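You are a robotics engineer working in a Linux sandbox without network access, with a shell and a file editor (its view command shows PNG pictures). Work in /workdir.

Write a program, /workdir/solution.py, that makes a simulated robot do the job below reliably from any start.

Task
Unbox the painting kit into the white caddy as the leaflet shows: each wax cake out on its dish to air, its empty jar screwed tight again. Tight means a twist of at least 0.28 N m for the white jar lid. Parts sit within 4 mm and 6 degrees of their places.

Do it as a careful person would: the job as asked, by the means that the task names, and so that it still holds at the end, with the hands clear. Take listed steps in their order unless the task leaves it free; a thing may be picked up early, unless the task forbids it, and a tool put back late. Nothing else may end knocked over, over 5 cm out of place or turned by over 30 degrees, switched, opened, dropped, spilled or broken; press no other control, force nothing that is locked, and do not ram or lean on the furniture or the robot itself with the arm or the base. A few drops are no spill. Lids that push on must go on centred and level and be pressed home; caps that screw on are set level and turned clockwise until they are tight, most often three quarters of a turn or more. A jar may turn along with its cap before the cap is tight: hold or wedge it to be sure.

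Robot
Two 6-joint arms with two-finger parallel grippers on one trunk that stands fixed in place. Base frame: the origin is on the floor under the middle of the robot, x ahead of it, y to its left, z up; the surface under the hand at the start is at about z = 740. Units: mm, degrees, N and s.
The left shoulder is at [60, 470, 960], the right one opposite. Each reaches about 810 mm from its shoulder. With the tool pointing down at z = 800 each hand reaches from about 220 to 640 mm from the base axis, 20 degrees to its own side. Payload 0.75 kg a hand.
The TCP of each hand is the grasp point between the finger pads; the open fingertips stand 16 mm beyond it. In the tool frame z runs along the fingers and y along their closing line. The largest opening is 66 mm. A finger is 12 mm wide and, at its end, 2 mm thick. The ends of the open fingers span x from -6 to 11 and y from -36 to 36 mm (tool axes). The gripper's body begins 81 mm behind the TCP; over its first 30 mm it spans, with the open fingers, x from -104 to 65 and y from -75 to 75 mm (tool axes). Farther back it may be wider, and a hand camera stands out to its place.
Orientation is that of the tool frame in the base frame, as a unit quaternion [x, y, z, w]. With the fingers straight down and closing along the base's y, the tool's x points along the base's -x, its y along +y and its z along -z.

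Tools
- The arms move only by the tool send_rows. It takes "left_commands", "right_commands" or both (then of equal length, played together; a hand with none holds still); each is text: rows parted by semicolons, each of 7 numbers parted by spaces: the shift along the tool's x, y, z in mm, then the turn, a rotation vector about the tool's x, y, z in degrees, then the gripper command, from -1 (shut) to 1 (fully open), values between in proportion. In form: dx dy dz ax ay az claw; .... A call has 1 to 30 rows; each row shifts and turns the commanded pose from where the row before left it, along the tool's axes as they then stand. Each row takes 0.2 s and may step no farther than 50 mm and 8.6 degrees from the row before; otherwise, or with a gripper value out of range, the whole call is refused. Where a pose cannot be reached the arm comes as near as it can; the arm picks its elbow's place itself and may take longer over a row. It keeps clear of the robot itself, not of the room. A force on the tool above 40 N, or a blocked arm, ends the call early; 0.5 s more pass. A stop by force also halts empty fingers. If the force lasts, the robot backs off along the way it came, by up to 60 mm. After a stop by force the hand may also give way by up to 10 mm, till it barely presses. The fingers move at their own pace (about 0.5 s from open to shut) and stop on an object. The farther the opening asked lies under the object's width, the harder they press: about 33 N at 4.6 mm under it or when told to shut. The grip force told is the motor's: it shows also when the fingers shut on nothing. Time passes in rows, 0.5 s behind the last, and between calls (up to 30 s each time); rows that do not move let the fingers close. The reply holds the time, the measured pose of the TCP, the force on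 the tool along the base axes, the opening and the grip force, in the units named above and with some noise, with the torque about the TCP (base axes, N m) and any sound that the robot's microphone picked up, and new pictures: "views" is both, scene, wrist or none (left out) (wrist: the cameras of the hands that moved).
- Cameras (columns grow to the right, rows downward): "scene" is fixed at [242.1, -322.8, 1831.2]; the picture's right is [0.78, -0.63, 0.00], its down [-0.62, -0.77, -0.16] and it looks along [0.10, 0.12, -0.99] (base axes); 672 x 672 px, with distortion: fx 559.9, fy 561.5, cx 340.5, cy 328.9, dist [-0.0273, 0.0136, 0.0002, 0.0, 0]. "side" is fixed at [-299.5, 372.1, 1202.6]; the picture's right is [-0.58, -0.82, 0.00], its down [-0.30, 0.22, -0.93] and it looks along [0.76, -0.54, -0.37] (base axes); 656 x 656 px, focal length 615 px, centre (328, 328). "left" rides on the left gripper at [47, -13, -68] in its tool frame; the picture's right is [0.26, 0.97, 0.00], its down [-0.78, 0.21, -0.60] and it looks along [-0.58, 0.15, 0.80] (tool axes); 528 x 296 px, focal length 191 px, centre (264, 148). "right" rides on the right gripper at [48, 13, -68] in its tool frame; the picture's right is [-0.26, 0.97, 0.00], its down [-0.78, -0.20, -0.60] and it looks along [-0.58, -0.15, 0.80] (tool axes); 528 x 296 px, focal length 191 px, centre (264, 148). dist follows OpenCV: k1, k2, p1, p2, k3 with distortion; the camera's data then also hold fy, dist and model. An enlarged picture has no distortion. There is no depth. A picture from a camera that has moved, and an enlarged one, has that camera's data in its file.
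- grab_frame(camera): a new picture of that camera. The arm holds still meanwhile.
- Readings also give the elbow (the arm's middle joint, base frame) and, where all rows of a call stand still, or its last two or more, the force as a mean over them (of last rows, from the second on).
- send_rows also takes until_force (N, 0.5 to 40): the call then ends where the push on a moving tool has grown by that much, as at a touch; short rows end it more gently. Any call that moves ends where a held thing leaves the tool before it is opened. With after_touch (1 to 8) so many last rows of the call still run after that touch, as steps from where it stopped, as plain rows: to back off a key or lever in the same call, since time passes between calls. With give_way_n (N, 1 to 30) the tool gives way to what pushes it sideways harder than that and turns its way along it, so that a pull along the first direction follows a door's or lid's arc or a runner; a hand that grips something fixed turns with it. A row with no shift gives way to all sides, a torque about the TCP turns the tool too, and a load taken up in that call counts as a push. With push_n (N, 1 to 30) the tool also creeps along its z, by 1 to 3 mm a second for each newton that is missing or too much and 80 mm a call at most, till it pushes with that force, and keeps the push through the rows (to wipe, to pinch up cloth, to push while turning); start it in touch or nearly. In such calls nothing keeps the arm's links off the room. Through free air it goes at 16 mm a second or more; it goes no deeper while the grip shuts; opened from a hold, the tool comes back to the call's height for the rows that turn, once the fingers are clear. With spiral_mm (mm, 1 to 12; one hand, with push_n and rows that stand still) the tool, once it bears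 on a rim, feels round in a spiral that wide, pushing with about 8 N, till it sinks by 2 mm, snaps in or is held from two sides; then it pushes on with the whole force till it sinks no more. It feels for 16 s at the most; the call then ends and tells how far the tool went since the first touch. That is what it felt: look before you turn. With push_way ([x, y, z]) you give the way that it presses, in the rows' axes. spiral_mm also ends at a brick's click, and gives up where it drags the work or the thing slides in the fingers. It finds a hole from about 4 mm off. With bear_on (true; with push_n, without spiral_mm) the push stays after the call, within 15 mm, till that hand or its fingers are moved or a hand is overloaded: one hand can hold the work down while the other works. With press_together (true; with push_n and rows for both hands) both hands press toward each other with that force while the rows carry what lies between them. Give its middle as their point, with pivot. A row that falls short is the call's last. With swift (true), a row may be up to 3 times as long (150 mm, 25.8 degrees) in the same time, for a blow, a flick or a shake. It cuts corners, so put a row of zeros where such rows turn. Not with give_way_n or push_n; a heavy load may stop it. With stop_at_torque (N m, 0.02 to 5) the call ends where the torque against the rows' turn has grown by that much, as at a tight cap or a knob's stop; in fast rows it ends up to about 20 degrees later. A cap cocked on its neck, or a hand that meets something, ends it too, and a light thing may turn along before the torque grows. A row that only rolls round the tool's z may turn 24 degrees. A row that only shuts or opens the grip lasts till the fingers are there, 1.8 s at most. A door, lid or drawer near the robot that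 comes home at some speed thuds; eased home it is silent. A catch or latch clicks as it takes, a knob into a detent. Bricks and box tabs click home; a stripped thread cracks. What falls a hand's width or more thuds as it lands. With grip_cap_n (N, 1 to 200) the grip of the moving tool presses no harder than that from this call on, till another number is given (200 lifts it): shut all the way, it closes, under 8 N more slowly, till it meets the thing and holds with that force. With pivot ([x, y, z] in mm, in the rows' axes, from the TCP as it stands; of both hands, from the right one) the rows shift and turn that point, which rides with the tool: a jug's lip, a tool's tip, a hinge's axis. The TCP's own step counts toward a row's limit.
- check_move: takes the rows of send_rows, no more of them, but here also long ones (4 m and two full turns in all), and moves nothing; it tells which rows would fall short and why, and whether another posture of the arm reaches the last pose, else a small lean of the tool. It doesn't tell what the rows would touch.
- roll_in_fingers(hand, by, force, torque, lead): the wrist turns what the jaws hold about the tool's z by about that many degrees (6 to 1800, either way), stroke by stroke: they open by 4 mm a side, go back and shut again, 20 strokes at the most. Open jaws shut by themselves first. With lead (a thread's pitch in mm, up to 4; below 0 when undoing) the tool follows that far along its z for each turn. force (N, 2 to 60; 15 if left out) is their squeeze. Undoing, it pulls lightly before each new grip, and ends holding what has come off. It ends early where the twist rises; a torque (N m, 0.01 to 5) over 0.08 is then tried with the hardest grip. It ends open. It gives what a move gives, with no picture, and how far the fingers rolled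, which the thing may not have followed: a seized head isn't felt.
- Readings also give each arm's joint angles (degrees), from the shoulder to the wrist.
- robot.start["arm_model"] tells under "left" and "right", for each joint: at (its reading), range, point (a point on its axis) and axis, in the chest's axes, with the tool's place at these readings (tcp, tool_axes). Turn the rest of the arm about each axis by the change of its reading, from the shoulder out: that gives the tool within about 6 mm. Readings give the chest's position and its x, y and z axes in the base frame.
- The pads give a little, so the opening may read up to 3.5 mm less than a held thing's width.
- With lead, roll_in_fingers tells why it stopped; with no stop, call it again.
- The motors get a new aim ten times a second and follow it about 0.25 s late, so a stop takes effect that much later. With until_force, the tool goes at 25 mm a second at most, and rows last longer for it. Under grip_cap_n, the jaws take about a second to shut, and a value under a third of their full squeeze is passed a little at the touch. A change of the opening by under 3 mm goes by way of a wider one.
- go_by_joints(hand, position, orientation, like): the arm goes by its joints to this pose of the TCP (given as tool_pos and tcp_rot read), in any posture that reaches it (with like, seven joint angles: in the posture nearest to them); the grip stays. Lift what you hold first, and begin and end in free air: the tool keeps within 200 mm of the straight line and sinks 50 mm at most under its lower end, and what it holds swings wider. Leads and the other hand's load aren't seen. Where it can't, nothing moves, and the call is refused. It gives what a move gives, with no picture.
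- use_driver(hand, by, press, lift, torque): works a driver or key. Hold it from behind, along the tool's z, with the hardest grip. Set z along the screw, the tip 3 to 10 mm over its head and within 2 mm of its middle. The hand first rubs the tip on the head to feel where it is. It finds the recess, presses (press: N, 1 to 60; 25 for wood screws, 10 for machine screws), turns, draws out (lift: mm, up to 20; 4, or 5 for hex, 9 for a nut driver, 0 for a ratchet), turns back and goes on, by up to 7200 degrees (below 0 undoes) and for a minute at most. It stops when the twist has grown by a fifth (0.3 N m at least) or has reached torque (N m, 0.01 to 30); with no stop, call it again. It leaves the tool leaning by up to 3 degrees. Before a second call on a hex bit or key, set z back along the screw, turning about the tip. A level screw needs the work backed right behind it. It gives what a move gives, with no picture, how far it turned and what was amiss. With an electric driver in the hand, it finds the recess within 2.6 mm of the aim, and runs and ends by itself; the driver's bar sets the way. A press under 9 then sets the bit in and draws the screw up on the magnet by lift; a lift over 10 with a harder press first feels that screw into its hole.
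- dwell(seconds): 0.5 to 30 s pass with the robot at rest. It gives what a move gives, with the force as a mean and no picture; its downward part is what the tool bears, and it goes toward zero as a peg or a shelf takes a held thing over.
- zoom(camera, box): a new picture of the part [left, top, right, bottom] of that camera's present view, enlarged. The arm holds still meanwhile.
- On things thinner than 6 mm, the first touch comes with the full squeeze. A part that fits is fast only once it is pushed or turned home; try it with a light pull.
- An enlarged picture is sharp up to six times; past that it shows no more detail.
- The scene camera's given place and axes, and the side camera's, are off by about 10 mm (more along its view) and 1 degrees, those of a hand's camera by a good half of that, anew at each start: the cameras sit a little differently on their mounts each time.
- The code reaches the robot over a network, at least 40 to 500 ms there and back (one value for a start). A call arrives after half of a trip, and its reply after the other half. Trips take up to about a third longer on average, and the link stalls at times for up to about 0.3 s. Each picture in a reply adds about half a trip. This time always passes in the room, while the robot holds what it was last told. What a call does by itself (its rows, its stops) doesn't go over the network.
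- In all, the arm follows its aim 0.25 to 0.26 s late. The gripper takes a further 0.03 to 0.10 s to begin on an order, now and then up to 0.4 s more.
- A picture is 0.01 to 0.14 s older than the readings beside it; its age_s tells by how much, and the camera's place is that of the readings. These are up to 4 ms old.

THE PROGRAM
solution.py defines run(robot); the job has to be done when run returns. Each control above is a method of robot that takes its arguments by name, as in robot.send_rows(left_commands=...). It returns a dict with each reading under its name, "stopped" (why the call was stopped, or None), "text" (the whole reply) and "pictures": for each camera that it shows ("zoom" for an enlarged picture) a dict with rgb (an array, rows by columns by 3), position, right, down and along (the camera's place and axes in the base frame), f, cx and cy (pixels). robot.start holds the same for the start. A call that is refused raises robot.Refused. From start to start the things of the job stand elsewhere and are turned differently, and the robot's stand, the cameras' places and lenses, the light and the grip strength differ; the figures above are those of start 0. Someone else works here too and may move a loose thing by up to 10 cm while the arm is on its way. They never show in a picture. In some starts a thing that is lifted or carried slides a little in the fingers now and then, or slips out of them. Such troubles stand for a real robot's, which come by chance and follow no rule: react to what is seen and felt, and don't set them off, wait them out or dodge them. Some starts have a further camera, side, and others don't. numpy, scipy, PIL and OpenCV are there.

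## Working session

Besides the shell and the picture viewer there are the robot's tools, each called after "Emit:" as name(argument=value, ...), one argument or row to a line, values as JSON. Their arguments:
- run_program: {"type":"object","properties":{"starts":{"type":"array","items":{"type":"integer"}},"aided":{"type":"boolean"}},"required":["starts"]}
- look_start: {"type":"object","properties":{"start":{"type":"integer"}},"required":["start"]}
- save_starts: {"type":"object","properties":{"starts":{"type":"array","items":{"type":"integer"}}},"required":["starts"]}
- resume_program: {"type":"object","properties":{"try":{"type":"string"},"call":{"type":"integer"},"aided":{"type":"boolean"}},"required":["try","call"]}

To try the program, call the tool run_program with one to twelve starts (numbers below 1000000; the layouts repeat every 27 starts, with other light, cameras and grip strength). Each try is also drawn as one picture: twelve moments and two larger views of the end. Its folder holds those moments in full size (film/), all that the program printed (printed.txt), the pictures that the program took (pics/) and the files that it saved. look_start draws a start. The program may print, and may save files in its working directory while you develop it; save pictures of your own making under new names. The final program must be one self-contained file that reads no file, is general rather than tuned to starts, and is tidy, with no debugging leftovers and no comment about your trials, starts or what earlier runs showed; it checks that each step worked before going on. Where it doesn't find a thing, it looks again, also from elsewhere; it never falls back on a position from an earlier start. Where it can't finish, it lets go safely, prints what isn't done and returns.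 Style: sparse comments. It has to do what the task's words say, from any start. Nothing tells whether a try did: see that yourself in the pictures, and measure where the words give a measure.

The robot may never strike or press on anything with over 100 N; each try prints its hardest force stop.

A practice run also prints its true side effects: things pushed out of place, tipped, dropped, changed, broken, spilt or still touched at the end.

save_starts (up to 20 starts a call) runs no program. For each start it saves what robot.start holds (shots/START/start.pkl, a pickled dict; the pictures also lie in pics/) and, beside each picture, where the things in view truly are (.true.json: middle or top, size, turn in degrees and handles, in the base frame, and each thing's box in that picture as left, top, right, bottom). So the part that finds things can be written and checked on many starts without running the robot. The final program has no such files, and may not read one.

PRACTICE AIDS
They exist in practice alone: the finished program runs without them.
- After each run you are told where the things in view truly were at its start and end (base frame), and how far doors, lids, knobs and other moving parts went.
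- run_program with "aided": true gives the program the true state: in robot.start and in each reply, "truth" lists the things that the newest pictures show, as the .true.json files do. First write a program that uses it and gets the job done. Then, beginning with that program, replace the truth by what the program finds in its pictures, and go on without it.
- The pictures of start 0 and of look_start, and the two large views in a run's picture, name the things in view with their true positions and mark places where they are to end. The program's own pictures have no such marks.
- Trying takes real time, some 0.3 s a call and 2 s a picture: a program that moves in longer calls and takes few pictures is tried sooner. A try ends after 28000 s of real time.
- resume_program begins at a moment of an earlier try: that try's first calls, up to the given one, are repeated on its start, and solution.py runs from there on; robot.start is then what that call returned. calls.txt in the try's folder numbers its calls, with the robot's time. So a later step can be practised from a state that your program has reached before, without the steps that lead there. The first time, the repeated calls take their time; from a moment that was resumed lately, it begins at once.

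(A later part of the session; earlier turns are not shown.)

```bash
cd /workdir && ls && wc -l src/*.py
```

```text
build.sh
exp
pics
runs
shots
solution.py
src
src_old
start0
tmp
   173 src/a_geom.py
   197 src/b_edges.py
   163 src/c_model.py
   105 src/d_kin.py
   342 src/e_arm.py
    94 src/f_overhead.py
   223 src/g_things.py
   163 src/h_detect.py
   233 src/i_plan.py
   151 src/j_survey.py
   300 src/k_handling.py
   277 src/l_jars.py
    89 src/m_job.py
    12 src/z_main.py
  2522 total
```

```bash
cd /workdir && cat src/k_handling.py
```

```text
# ---------------------------------------------------------------- picking up and setting down

class Replan(Trouble):
    """Things are not quite as the plan took them to be."""


def parked(arm):
    return inverse(arm.side, Pose((50, 200 * arm.side, 980), about_z(-90 * arm.side) @ DOWN))


def joint_line(arm, goal):
    return [arm.q + (goal - arm.q) * share for share in eased(np.abs(goal - arm.q).max() / 5)]


class Handler:
    def __init__(self, rig, stock):
        self.rig, self.stock, self.planner, self.active = rig, stock, stock.planner, None

    def travel(self, arm, q):
        if q is None:
            raise Trouble("the %s arm cannot reach that far" % arm.name)
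        path = self.planner.route(arm, q)
        straight = [k for k, p in enumerate(path[:-1]) if abs(p[4]) < 9]
        first, last = (straight[0], straight[-1] + 1) if straight else (len(path), len(path))
        legs = ((arm.follow, path[:first]), (lambda rest: arm.jump(rest[0]) or arm.follow(rest[:1]), path[last:]),
                (arm.follow, path[last + 1:]))
        if not all(go(leg) for go, leg in legs if leg):
            raise Trouble("the %s arm was stopped on its way" % arm.name)

    def park(self):
        if self.active:
            self.travel(self.active, parked(self.active))
            self.active = None

    def use(self, arm):
        if self.active is not arm:
            self.park()
            self.active = arm
        for attempt in range(3):
            if arm.known:
                return
            self.calibrate(arm, attempt)
        if not arm.known:
            raise Trouble("the %s hand's camera does not show the caddy" % arm.name)

    def make_known(self, arm):
        if not arm.known:
            self.use(arm)

    def within_reach(self, arm, tool):
        """Joint angles for a tool pose, drawn toward the shoulder as far as need be."""
        inward = unit((self.rig.from_base(shoulder(arm.side)) - tool.p) * (1, 1, 0))
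        return next(q for q in (arm.joints_for(tool.shifted(15 * k * inward)) for k in range(30)) if q is not None and q[2] > 45)

    def calibrate(self, arm, attempt):
        s = arm.side
        self.travel(arm, self.within_reach(arm, Pose((-70 + 20 * attempt, (60 + 25 * attempt) * s, 960), about_z(-30 * s) @ DOWN)))
        views = []
        for opening in (40, OPEN):
            arm.grip(opening)
            views.append((arm.picture((144, 70, 384, 204)), arm.width))
        if not arm.learn_mount(views):
            return
        view = self.stock.look(arm)
        if view.fixed:
            arm.gain = arm.gain * self.rig.site.colour_gain([view])
            self.travel(arm, self.within_reach(arm, Pose((-110, 120 * s, 890), about_z(-80 * s) @ about_y(10) @ DOWN)))
            self.stock.look(arm)

    def peer(self, arm, point):
        """A close view of a point, from the side of the arm's shoulder."""
        self.use(arm)
        arm.opening = OPEN
        R = about_z(heading(self.rig.from_base(shoulder(arm.side)) - point)) @ about_y(26) @ DOWN
        self.travel(arm, self.within_reach(arm, Pose(vec(*point[:2], 770) - R @ (-11, 0, 160), R)))
        return self.stock.look(arm)

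    def nearer_arm(self, point):
        return min(self.rig.arms.values(), key=lambda arm: norm(self.rig.from_base(shoulder(arm.side)) - point))

    def inspect(self, thing):
        """Takes a close look at a part and at what lies next to it."""
        view = self.peer(self.nearer_arm(thing.pose.p), thing.pose.p)
        self.examine(thing, view, 100)
        self.stock.review_neighbours(thing, view)

    def sweep(self, thing):
        """Searches the table with the hands' cameras."""
        for y, x in itertools.product((340, 170, 0, -170, -340), (-110, 110)):
            point = vec(x, y, BOARD)
            finder = self.stock.finder(self.peer(self.nearer_arm(point), point), point)
            found = finder.find(thing, ZONE[np.linalg.norm(ZONE - point, axis=1) < 175], 6)
            if found and found[0].quality > 0.62:
                return self.stock.note(thing, found[0])

    def move(self, arm, target, step=12.0):
        if not arm.move(target, step):
            raise Trouble("the %s hand was stopped" % arm.name)

    def holds(self, arm, width):
        return max(width - 4.5, 0.4 * width) < arm.width < width + 3.5

    def pick(self, move):
        arm, thing, grip, tool = move.arm, move.thing, move.grip, move.pick.tool
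        self.use(arm)
        arm.opening = move.pick.opening
        planned = thing.pose
        self.travel(arm, arm.joints_for(tool.shifted(way_in(tool) * hover_height(thing, planned, tool)), move.pick.q))
        for stage in range(2):
            self.examine(thing, self.stock.look(arm), 100 if stage == 0 else 10)
            if stage == 0 and self.stock.is_home(thing):
                thing.placed = True
                raise Replan("the %s is in its place already" % thing.name)
            if departure(thing, planned) > 3 + thing.surprises:
                thing.surprises += 1
                raise Replan("the %s is not where it was thought to be" % thing.name)
            tool = aligned(thing, thing.pose, grip.pose, tool)
            if stage == 0:
                over = tool.shifted(way_in(tool) * (hover_height(thing, planned, tool) - 21))
                self.move(arm, over)
                arm.settle(over, (1.3, 3.0, 1.5), PAD_POINT, 3)
                self.move(arm, tool, 5)
            arm.settle(tool, (2.0, 2.0, 2.0) if stage == 0 else (1.1, 1.0, 1.5), PAD_POINT, 3)
        arm.grip(0, thing.squeeze)
        if not self.holds(arm, grip.width):
            arm.grip(move.pick.opening)
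            raise Trouble("the fingers missed the %s" % thing.name)
        arm.load, arm.hold = thing, centred(thing, arm.pose.inv() * thing.pose, grip)
        arm.held_width, arm.origin, thing.placed = arm.width, thing.pose if thing.level else None, False
        thing.surprises = 0
        way = self.planner.lift_way(thing, self.planner.obstacles(thing))[0]
        self.move(arm, arm.pose.shifted(way * 30), 7)

    def examine(self, thing, view, reach):
        sighting = self.stock.seek(thing, view, reach)
        if sighting.quality < 0.45:
            thing.pose = None
            raise Trouble("the %s is not to be seen" % thing.name)
        self.stock.note(thing, sighting)

    def still_holds(self, arm):
        return arm.width > arm.held_width - np.clip(0.25 * arm.held_width, 1.0, 8.0)

    def check_hold(self, arm, margin=0.3):
        """Looks where the hand is, and how the part sits in it; a slide must fit better by the margin to be believed."""
        thing = arm.load
        view = self.stock.look(arm)
        if not self.still_holds(arm):
            raise Trouble("the %s slipped out of the fingers" % thing.name)
        tool, around = view.tool, self.planner.obstacles(thing)
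        pose = tool * arm.hold
        axes = np.kron(np.eye(2), tool.R)

        def fit(start, shift, lean):
            cov = axes @ np.diag(vec(shift, 0.2, shift, 0.4, lean, 0.4) ** 2) @ axes.T
            return Sighting(thing, view, around, start, without_spin(thing, start.R, cov), 2.0 + shift)

        best = fit(pose, 0.5, 0.35)
        if best.quality < 0.92 - margin:
            starts = [pose.nudged(axes @ vec(x, 0, z, 0, a, 0)) for x, z, a in SLIDES]
            other = max((fit(s, 3, 4) for s in starts), key=lambda s: s.evidence)
            if other.quality > best.quality + margin / 2 and other.evidence > best.evidence * (1 + margin) + 4:
                best = other
        if best.quality > 0.4:
            arm.hold = tool.inv() * best.pose
        self.last_hold = best
        return view

    def place(self, move):
        arm, thing, goal = move.arm, move.thing, move.goal
        sink = thing.sink if move.final else 0.0
        down = -goal.R[2] * thing.depth(goal.R)

        def tool_at(height):
            return aligned(thing, goal.shifted(Z * height), arm.hold.inv(), move.drop.tool)

        self.travel(arm, arm.joints_for(tool_at(sink + 24), move.drop.q))
        view = self.check_hold(arm)
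        if move.final and not self.stock.caddy_stands(view):
            raise Trouble("the caddy is not where it was")
        def has_sunk():
            return (arm.pose * arm.hold)(down)[2] - goal(down)[2] < (0.4 * sink if move.final else 8)

        for attempt in range(4):
            self.move(arm, tool_at(sink + 7), 7)
            self.check_hold(arm, 0.12 if attempt else 0.3)
            tips = min(tool_at(0)(finger_section(s, arm.width, 0))[:, 2].min() for s in (1, -1))
            last = max(0.3, goal(down)[2] + sink + 1.0 - tips)
            way_down = tool_at(last), arm.hold(down), sink - last, thing.play if move.final else 2.0
            done = arm.ease_in(*way_down) or has_sunk()
            if not done and sink > 4 and (attempt or thing.half < 50) and self.still_holds(arm):
                arm.feel_in(-Z)
                done = arm.ease_in(*way_down) or has_sunk()
            if not self.still_holds(arm):
                raise Trouble("the %s slipped out of the fingers" % thing.name)
            if done:
                break
            self.move(arm, tool_at(sink + 14), 7)
        else:
            raise Trouble("the %s does not go into its place" % thing.name)
        self.release(arm, move.drop.opening, goal)
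        sighting = self.stock.seek(thing, self.stock.look(arm), 40)
        if sighting.quality > (0.6 if sink > 20 else 0.4):
            self.stock.note(thing, sighting)
        elif sink < 20:
            thing.pose = None
            raise Trouble("the %s is not where it was put" % thing.name)
        thing.placed = self.stock.is_home(thing)

    def release(self, arm, opening, pose):
        thing = arm.load
        arm.grip(opening)
        arm.load, thing.pose, thing.level = None, aligned(thing, pose, Pose(), arm.pose * arm.hold), True
        self.move(arm, arm.pose.shifted(way_in(arm.pose) * hover_height(thing, pose, arm.pose)), 8)

    def report(self, trouble):
        print("Trying again:", trouble)

    @contextlib.contextmanager
    def regardless(self):
        try:
            yield
        except Trouble as trouble:
            self.report(trouble)

    def rise(self, arm, height):
        for step in (height, height / 3):
            try:
                return arm.move(arm.pose.shifted(way_in(arm.pose) * step), 8)
            except Trouble:
                continue

    def set_down(self, arm):
        """Puts what the hand holds back where it came from, or else on a free spot."""
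        thing = arm.load
        obstacles, grip = self.planner.obstacles(thing), Grip(Z, 0, 0, arm.width + 1)
        grip.pose = arm.hold.inv()
        spots = [s for lean in thing.leans[:1] + thing.lying for s in self.planner.free_spots(thing, obstacles, lean, True)]
        if arm.origin and self.planner.room_round(thing, arm.origin, self.planner.bodies(thing)) > 5:
            spots.append(arm.origin)
        stops = [(self.planner.stop(arm, thing, spot, grip, obstacles, 60), spot) for spot in spots]
        stops = [(stop.cost + 10 * (spot is not arm.origin), k, stop, spot) for k, (stop, spot) in enumerate(stops) if stop]
        if not stops:
            raise Trouble("there is no room to set the %s down" % thing.name)
        stop, spot = min(stops)[2:]
        self.place(Transfer(thing, arm, grip, stop, spot, stop, False))

    def back_off(self):
        """Leaves the working hand empty and clear of things."""
        arm = self.active
        for attempt in range(3):
            if arm is None or arm.load is None or not self.still_holds(arm):
                break
            with self.regardless():
                if arm.pose.p[2] < 850:
                    self.rise(arm, 30)
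                return self.set_down(arm)
        if arm is not None:
            if arm.load is not None and self.still_holds(arm):
                self.lower_till_touch(arm)
            if arm.load is not None:
                arm.load.pose, arm.load = None, None
            if arm.opening < arm.width + 1:
                arm.grip(arm.width + 10)
            self.rise(arm, 35)

    def lower_till_touch(self, arm):
        """Brings what the hand holds down on the board in front of the caddy."""
        part = arm.pose * arm.hold
        spot = self.rig.site.poses["caddy"]((-137, np.clip(part.p[1], -120, 120), max(part.p[2], 860)))
        with self.regardless():
            self.travel(arm, arm.joints_for(arm.pose.shifted(spot - part.p), arm.q))
        drop = (arm.pose * arm.hold)(arm.load.solids.skin(10))[:, 2].min() - BOARD
        with self.regardless():
            arm.move(arm.pose.shifted(-Z * drop), 5, free=False, until_force=6)

    def transfer(self, move):
        if isinstance(move.thing, Jar) and not move.thing.tight and move.grip.tilt < 60:
            return Screwing(self, move).run()
        self.pick(move)
        self.place(move)


PAD_POINT = (PAD_X, 0, TIP - 5)
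SLIDES = [(x, z, a) for x, z in ((0, 0), (5, 0), (-5, 0), (0, 5), (0, -4)) for a in (0, 12, -12)]


def departure(thing, planned):
    """How far a part has shifted or turned from where the plan had it, in millimetres and degrees alike."""
    turn = angle(thing.pose.R[:, 0], planned.R[:, 0]) if thing.period else 0.0
    return max(norm(thing.pose.p - planned.p), 0.75 * angle(thing.pose.R[:, 2], planned.R[:, 2]), 0.75 * min(turn, 180 - turn))


def centred(thing, hold, grip):
    """A part's pose in the tool frame once the fingers have squared it up."""
    meant = aligned(thing, Pose(), grip.pose, hold.inv()).inv()
    turn = swing(hold.R @ meant.R[1], Y)
    return Pose((hold.p[0], meant.p[1], hold.p[2]), turn @ hold.R)
```

```bash
cd /workdir && cat src/a_geom.py src/g_things.py
```

```text
import contextlib
import functools
import itertools

import cv2
import numpy as np
from scipy import ndimage
from scipy.optimize import lsq_linear
from scipy.spatial.transform import Rotation

X, Y, Z = np.eye(3)
NEVER = 1e6
DOWN = np.diag([-1.0, 1.0, -1.0])
SIDE = {"left": 1.0, "right": -1.0}


class Trouble(Exception):
    """A step did not work out."""


def vec(*a):
    return np.array(a, float)


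def norm(v):
    return float(np.linalg.norm(v))


def unit(v):
    v = np.asarray(v, float)
    return v / (np.linalg.norm(v, axis=-1, keepdims=True) + 1e-12)


def rot(v):
    """Rotation matrix of a rotation vector in degrees."""
    return cv2.Rodrigues(np.radians(np.asarray(v, float)))[0]


def rotvec(R):
    return np.degrees(Rotation.from_matrix(R).as_rotvec())


def angle(a, b):
    return float(np.degrees(np.arccos(np.clip(unit(a) @ unit(b), -1, 1))))


def swing(a, b):
    """The least rotation that takes direction a to direction b."""
    axis = np.cross(unit(a), unit(b))
    return rot(unit(axis if norm(axis) > 1e-9 else across(a)[0]) * angle(a, b))


def across(a):
    u = unit(np.cross(a, X if abs(unit(a)[0]) < 0.8 else Y))
    return u, np.cross(unit(a), u)


def wrap(deg, period=360.0):
    return (deg + period / 2) % period - period / 2


def heading(v):
    return float(np.degrees(np.arctan2(v[1], v[0])))


def flat(deg):
    return vec(np.cos(np.radians(deg)), np.sin(np.radians(deg)), 0)


class Pose:
    def __init__(self, p=(0, 0, 0), R=None):
        self.p = np.array(p, float)
        self.R = np.eye(3) if R is None else np.array(R, float)

    def __mul__(self, other):
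        return Pose(self.p + self.R @ other.p, self.R @ other.R)

    def __call__(self, points):
        return np.asarray(points, float) @ self.R.T + self.p

    def inv(self):
        return Pose(-self.R.T @ self.p, self.R.T)

    def shifted(self, d):
        return Pose(self.p + d, self.R)

    def nudged(self, x):
        """Shifted by x[:3] and turned in place by x[3:], both along the outer frame's axes."""
        return Pose(self.p + x[:3], rot(x[3:6]) @ self.R)

    def minus(self, other):
        return np.r_[self.p - other.p, rotvec(self.R @ other.R.T)]

    def toward(self, other, t):
        return self.nudged(other.minus(self) * t)


def planar(x, y, turn):
    return Pose((x, y, 0), rot(Z * turn))


class Solids:
    """Boxes and cylinders, by centre, axes and half sizes; a cylinder lies along its own z."""

    def __init__(self, centre=(), axes=(), half=(), is_round=()):
        self.centre, self.half = np.reshape(centre, (-1, 3)), np.reshape(half, (-1, 3))
        self.axes, self.is_round = np.reshape(axes, (-1, 3, 3)), np.array(is_round, bool)

    def __add__(self, other):
        return Solids(*(np.concatenate([getattr(s, k) for s in (self, other)]) for k in ("centre", "axes", "half", "is_round")))

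    def __getitem__(self, k):
        return Solids(self.centre[k], self.axes[k], self.half[k], self.is_round[k])

    def moved(self, pose):
        return Solids(pose(self.centre), pose.R @ self.axes, self.half, self.is_round)

    def local(self, points):
        return (np.asarray(points, float)[None] - self.centre[:, None]) @ self.axes

    def distances(self, points):
        """Signed distance from each solid to each point."""
        d = np.abs(self.local(points))
        d[self.is_round, :, 0] = np.hypot(d[self.is_round, :, 0], d[self.is_round, :, 1])
        d[self.is_round, :, 1] = -1e3
        d -= self.half[:, None]
        return np.sqrt((np.maximum(d, 0) ** 2).sum(2)) + np.minimum(d.max(2), 0)

    def distance(self, points):
        return self.distances(points).min(0, initial=1e3)

    def near(self, point, reach):
        return self[self.distances([point])[:, 0] < reach]

    def top(self, points, grow=0.0):
        """The height of the highest upright solid under or over each point."""
        d = np.abs(self.local(points)[..., :2]) - self.half[:, None, :2]
        return np.where((d < grow).all(2), (self.centre[:, 2] + self.half[:, 2])[:, None], 0).max(0)

    def skin(self, gap):
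        """Points on the surfaces, about so far apart."""
        parts = []
        for centre, axes, half, is_round in zip(self.centre, self.axes, self.half, self.is_round):
            grid = np.stack(np.meshgrid(*[np.linspace(-1, 1, int(2 * h / gap) + 2) for h in half]), -1).reshape(-1, 3)
            grid = grid[np.abs(grid).max(1) > 0.999]
            if is_round:
                grid[:, :2] = unit(grid[:, :2]) * np.abs(grid[:, :2]).max(1, keepdims=True)
            parts.append(grid * half @ axes.T + centre)
        return np.vstack(parts)

    def hides(self, points, eye, slack=0.7):
        p = self.local(points)
        d = self.local([eye]) - p
        d[np.abs(d) < 1e-9] = 1e-9
        half = np.maximum(self.half * np.where(self.is_round[:, None], (0.85, 0.85, 1), 1) - slack, 0.1)[:, None]
        a, b = (-half - p) / d, (half - p) / d
        enter, leave = np.minimum(a, b).max(2), np.maximum(a, b).min(2)
        return ((leave > np.maximum(enter, 0)) & (enter < 1)).any(0)


def box(x, y, z):
    spans = np.array([x, y, z], float)
    return Solids(spans.mean(1), np.eye(3), np.abs(spans[:, 1] - spans[:, 0]) / 2, [False])


def cylinder(radius, low, high):
    return Solids(Z * (low + high) / 2, np.eye(3), (radius, radius, (high - low) / 2), [True])


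def open_box(hx, hy, wall, low, floor, high):
    x, y = (-hx, hx), (-hy, hy)
    walls = [box((s * hx, s * (hx - wall)), y, (low, high)) + box(x, (s * hy, s * (hy - wall)), (low, high)) for s in (1, -1)]
    return sum(walls, box(x, y, (low, floor)))


# ---------------------------------------------------------------- the parts of the kit
# A part's frame starts in its middle, with z up as the part is to stand in the caddy.

BACKGROUND = vec(195, 188, 172)
BEADS = {"pink": vec(125, 45, 70), "blue": vec(30, 45, 100)}
SMOKE, STEEL = vec(135, 130, 118), vec(110, 110, 105)
PLASTIC_HUE = {"pink": (26.0, 15.0), "blue": (113.0, 20.0)}
TWEEZERS_SHAPE = ((-60, 2.1, 1.2), (-38, 4.1, 2.5), (-25, 5, 2.5), (10, 5, 2.2), (57, 4.5, 1.0))


def flanks(radii, low, high, eye, inner, outer, count):
    """The two outlines of a cone or cylinder that stands along z."""
    half = np.degrees(np.arccos(min(radii[0] / max(norm(eye[:2]), 1e-6), 1)))
    normals = [flat(heading(eye) + s * half) for s in (1, -1)]
    e = join([segment(n * radii[0] + Z * low, n * radii[1] + Z * high, n, inner, outer, count) for n in normals])
    return e if half > 20 else e[:0]


def rounded(e, eye, radius):
    """Moves points from a square edge to where it shows once it is rounded."""
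    graze = unit(np.cross(e.t, eye - e.p))
    graze *= np.sign((graze * e.n).sum(1, keepdims=True))
    e.p = e.p + radius * (np.where(e.tag[:, None] == CREASE, e.n, graze) - np.sqrt(2) * e.n)
    return e


def rim(radius, z, way, eye, inner, outer, count, bevel=0.4, crease=False):
    """What shows of the edge round a cylinder's top (way 1) or bottom (way -1)."""
    e = circle(Z * z, radius, inner, outer, count)
    flank, face = (unit(eye - e.p) * e.n).sum(1) > 0.1, (eye[2] - z) * way > 0
    e.n = unit(e.n + way * Z)
    e.step[flank & face], e.tag[flank & face] = 0, CREASE
    return rounded(e[(flank != face) | (flank & face & crease)], eye, bevel)


def rough(e):
    e.tag[:] = ROUGH
    return e


def filling(radius, heights):
    return np.array([flat(a) * radius + Z * z for z in heights for a in (0, 90, 180, 270)])


class Grip:
    """The tool's pose on a part: leaning by tilt, its fingertips so far beyond a point that lies between them."""

    def __init__(self, point, tilt, beyond, width, cost=0.0, turn=0.0):
        R = about_z(turn) @ about_y(tilt) @ DOWN
        self.pose, self.width, self.cost, self.tilt = Pose(point - R @ (PAD_X, 0, TIP - beyond), R), width, cost, abs(tilt)


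def either_way(*tilts):
    return sorted({s * t for t in tilts for s in (1, -1)}, key=abs)


def down_to(drop, tilt):
    """How far leaning fingertips reach when their lower corner is to be so far under a point."""
    return (drop - 5 * abs(np.sin(np.radians(tilt)))) / np.cos(np.radians(tilt))


class Thing:
    period, yaw, squeeze, fall = 0.0, 0.0, 20, 0.3
    leans, props, lying = (0.0,), (), ()
    hue, tolerance, least = 0.0, 15.0, 0.17

    def __init__(self, colour=None):
        self.colour, self.name = colour, " ".join(filter(None, (colour, self.noun)))
        self.pose, self.level, self.placed, self.surprises = None, True, False, 0

    def tint(self, red, blue, light, shade):
        """How much each pixel looks like this part, if shadows may darken it by shade."""
        off = np.abs(wrap(np.degrees(np.arctan2(blue + 0.03, red)) - self.hue))
        return np.clip(2 - off / self.tolerance, 0, 1) * np.clip(np.hypot(red, blue + 0.03) / self.least * 2 - 1, 0, 1)

    def body(self, pose=None):
        return self.solids.moved(pose or self.pose)

    def goals(self, site):
        return [site.poses["caddy"] * Pose(mouth + Z * (self.half - self.sink), about_z(self.yaw)) for mouth in self.mouths]

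    def stances(self):
        """Orientations in which it can rest, each with whether that is on a level surface."""
        for lean in self.leans + self.props:
            span = self.period if lean % 180 == 0 else 360.0
            sweep = np.radians(span) * self.solids.half.max() * (abs(np.sin(np.radians(lean))) if lean % 180 else 1)
            for turn in np.linspace(0, span, int(max(sweep, 2 * span / 360 * self.half * np.pi * (lean == 90)) / 4.2) + 1, endpoint=False):
                yield about_z(turn) @ about_y(lean), lean in self.leans

    def depth(self, R):
        """How far its lowest point lies under its middle."""
        s, down = self.solids, -R[2]
        reach = np.abs(down @ s.axes) * s.half
        reach[s.is_round, :2] = (np.hypot(*reach[s.is_round, :2].T) / 2)[:, None]
        return float((s.centre @ down + reach.sum(1)).max())


class Cake(Thing):
    noun, half, sink, play, squeeze, fall = "wax cake", 5.0, 4.0, 1.5, 5, 2.4
    grips = [Grip(Z * 2.5, t, down_to(4.8, t), 29, (t / 22) ** 2) for t in (0, 12, -12, 24, -24, 34)]
    solids, core = cylinder(14.5, -5, 5), np.vstack([filling(12, (2,)), filling(9, (0,)) @ about_z(45)])

    def __init__(self, colour):
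        super().__init__(colour)
        self.hue, self.mouths = {"pink": 5.0, "blue": 137.0}[colour], [DISH[colour]]

    def outline(self, eye):
        c = WAX[self.colour]
        up = np.sign(eye[2])
        return join([flanks((14.5, 14.5), -4, 4, eye, c, HUE, 2), rim(14.5, 5 * up, up, eye, c, HUE, 36, 1.0, True),
                     rough(rim(14.4, -5 * up, -up, eye, 0.6 * c, BACKGROUND, 28, 1.0))])


class Jar(Thing):
    noun, half, sink, play, mouths = "jar", 15.5, 8.0, 0.7, WELLS
    grips = [Grip(Z * 9.5, t, 7, 43, (t / 30) ** 2) for t in either_way(0, 12, 24, 32, 40, 46, 52, 58)]
    grips += [Grip(Z * 9.5, t, 7, 43, 6) for t in either_way(70, 82, 94, 106, 118)]
    grips += [Grip(Z * -7, t, 6, 38, 8) for t in either_way(132, 144)]
    leans, props, lying = (0.0, 82.5, 180.0), (20.0,), (82.5,)
    tight = False
    solids, core = cylinder(21.5, 3.5, 15.5) + cylinder(19, -15.5, 3.5), np.vstack([filling(14, (13,)), filling(6, (11,))])

    def tint(self, red, blue, light, shade):
        return np.clip(2 - np.hypot(red - 0.01, blue + 0.05) / 0.11, 0, 1) * np.clip((light + shade - 4.2) / 0.3, 0, 1)

    def outline(self, eye):
        lid = join([flanks((21.3, 21.3), 4, 15, eye, WHITE, None, 3), rim(21.5, 15.5, 1, eye, WHITE, None, 44, crease=True),
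                    rim(21.3, 3.5, -1, eye, WHITE, None, 36, crease=True)])
        glass = flanks((19, 19), -15, 3, eye, SMOKE, BACKGROUND, 5) + rim(19.3, -15.5, -1, eye, SMOKE, BACKGROUND, 32)
        return lid + rough(glass)[~cylinder(25, 3.5, 15.5).hides(glass.p, eye, 0)]


class Tray(Thing):
    noun, half, sink, play, mouths, period, yaw = "lilac tray", 8.0, 5.0, 0.8, BEDS, 180.0, 90.0
    grips = [Grip(vec(x, 0, 4), t, down_to(5.5, t), 48, (t / 30) ** 2 + (x / 14) ** 2) for t in (0, 15, -15, 30, -30) for x in (0, 20, -20)]
    grips += [Grip(vec(0, y, 4), t, down_to(5.5, t), 2.4, 8 + (t / 30) ** 2) for t in (0, 25, -25) for y in (22.8, -22.8)]
    hue, tolerance, least = 58.0, 14.0, 0.15
    solids, core = open_box(44, 24, 2.4, -8, -4, 8), np.mgrid[-36:37:18, -15:16:15, 0:1].reshape(3, -1).T

    def tint(self, red, blue, light, shade):
        return super().tint(red, blue, light, shade) * np.clip((light + shade - 4.3) / 0.3, 0, 1)

    def outline(self, eye):
        parts = []
        for out, along, reach, half in sides((44, 24)):
            def line(inset, z, n, inner, outer, tag=0, gap=4.0):
                middle, ends = out * (reach - inset) + Z * z, along * (half - 2)
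                return segment(middle - ends, middle + ends, unit(n), inner, outer, int(2 * half / gap), tag)

            if unit(eye - out * reach) @ out > 0.15:
                parts += [rounded(line(0, 8, out + Z, LILAC, 0.75 * LILAC, CREASE), eye, 0.6),
                          rounded(line(0, -8, out - Z, 0.6 * LILAC, BACKGROUND, ROUGH), eye, 2.0)]
            else:
                parts += [rounded(line(0, 8, out + Z, LILAC, HUE), eye, 0.6), line(1.8, 7.8, out + Z, 0.65 * LILAC, LILAC, gap=8.0)]
        return join(parts)


class Tube(Thing):
    noun, half, sink, play = "tube", 27.0, 25.0, 0.8
    grips = [Grip(Z * 20, t, 7, 25, (t / 35) ** 2) for t in either_way(0, 12, 24, 32, 40, 46, 52, 60)]
    grips += [Grip(Z * 0, t, 6, 24, 6) for t in either_way(70, 82, 94, 106, 118, 130)]
    grips += [Grip(Z * -16, t, 7, 24, 8) for t in either_way(132, 144)]
    leans, props, lying = (0.0, 90.0, 180.0), (72.0, 102.0), (90.0,)
    solids, core = cylinder(12.5, -27, 27), np.vstack([filling(9, (24, 21)), filling(5, (22,)), filling(4, (-8,))])

    def __init__(self, colour):
        super().__init__(colour)
        (self.hue, self.tolerance), self.mouths = PLASTIC_HUE[colour], [TUBE_HOLE[colour]]

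    def outline(self, eye):
        c, b = PLASTIC[self.colour], BEADS[self.colour]
        cap = join([flanks((12.4, 12.4), 16, 27, eye, c, HUE, 4), rim(12.5, 27, 1, eye, c, HUE, 32, 0.8, True),
                    rim(12.3, 16.4, -1, eye, c, None, 20)[:None if eye[2] > 16 else 0]])
        beads = flanks((11, 11), -25, 12, eye, b, BACKGROUND, 9) + rim(11, -25.5, -1, eye, b, BACKGROUND, 16)
        return cap + rough(beads)[~cylinder(14.5, 16, 27).hides(beads.p, eye, 0)]


class Pen(Thing):
    noun, half, sink, play = "pen", 60.0, 44.0, 1.5
    grips = [Grip(Z * 12, t, 7, 10, (t < 0) * 4 + ((abs(t) - 45) / 14) ** 2) for t in either_way(45, 52, 60, 68)]
    grips += [Grip(Z * 6, t, down_to(4, 90 - abs(t)), 10, 8) for t in either_way(60, 68, 80, 92, 104, 116)]
    leans = (90.0,)
    solids = cylinder(6.4, -46, -7.5) + cylinder(5.5, -7.5, 60) + cylinder(3, -53, -46) + cylinder(1.2, -60, -53)
    core = filling(1.5, (-48, 0, 14, 28, 42, 54))

    def __init__(self, colour):
        super().__init__(colour)
        (self.hue, self.tolerance), self.mouths = PLASTIC_HUE[colour], [PEN_HOLE[colour]]

    def outline(self, eye):
        c = PLASTIC[self.colour]
        e = join([flanks((4.8, 4.8), -6, 58, eye, c, HUE, 16), flanks((1.8, 5), -53, -46, eye, c, HUE, 3),
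                  flanks((6.1, 6.1), -42, -10, eye, WHITE, None, 7), rim(4.7, 59.6, 1, eye, c, HUE, 14, 1.0)])
        for z, way in ((-7.2, -1), (-44.3, 1)):
            joint = circle(Z * z, 5.1, c, WHITE, 14)
            joint = joint[(unit(eye - joint.p) * joint.n).sum(1) > 0.45]
            joint.n[:] = way * Z
            e = e + joint
        return e


class Tweezers(Thing):
    noun, half, sink, play, mouths, period = "tweezers", 60.0, 44.0, 0.9, [SLOT], 180.0
    grips = [Grip(Z * 8, t, 7, 10, (t < 0) * 4 + ((abs(t) - 45) / 14) ** 2) for t in either_way(45, 52, 60, 68)]
    grips += [Grip(Z * -5, t, down_to(2, 90 - abs(t)), 10, 8) for t in either_way(60, 68, 80, 92, 104, 116)]
    leans = (90.0,)
    solids = box((-2.5, 2.5), (-5, 5), (-38, 60)) + box((-2, 2), (-3.2, 3.2), (-60, -38))
    core = filling(1.0, (-32, -15, 0, 15, 30, 45, 55))

    def tint(self, red, blue, light, shade):
        return np.clip(2 - np.hypot(red - 0.01, blue + 0.05) / 0.08, 0, 1) * np.clip((5.15 - light) / 0.15, 0, 1)

    def outline(self, eye):
        face, parts = np.sign(eye[0]), []
        for s in (1, -1):
            for (z0, y0, x0), (z1, y1, x1), count in zip(TWEEZERS_SHAPE, TWEEZERS_SHAPE[1:], (6, 3, 8, 10)):
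                side = -face if s * eye[1] > 5 else face
                parts.append(segment((side * x0, s * y0, z0), (side * x1, s * y1, z1), s * Y, STEEL, None, count))
        end = -face if eye[2] > 60 else face
        return join(parts + [segment((face * 2.5, -4, -38), (face * 2.5, 4, -38), -Z, STEEL, WHITE, 8),
                             segment((end, -3, 60), (end, 3, 60), Z, STEEL, None, 4)])
```

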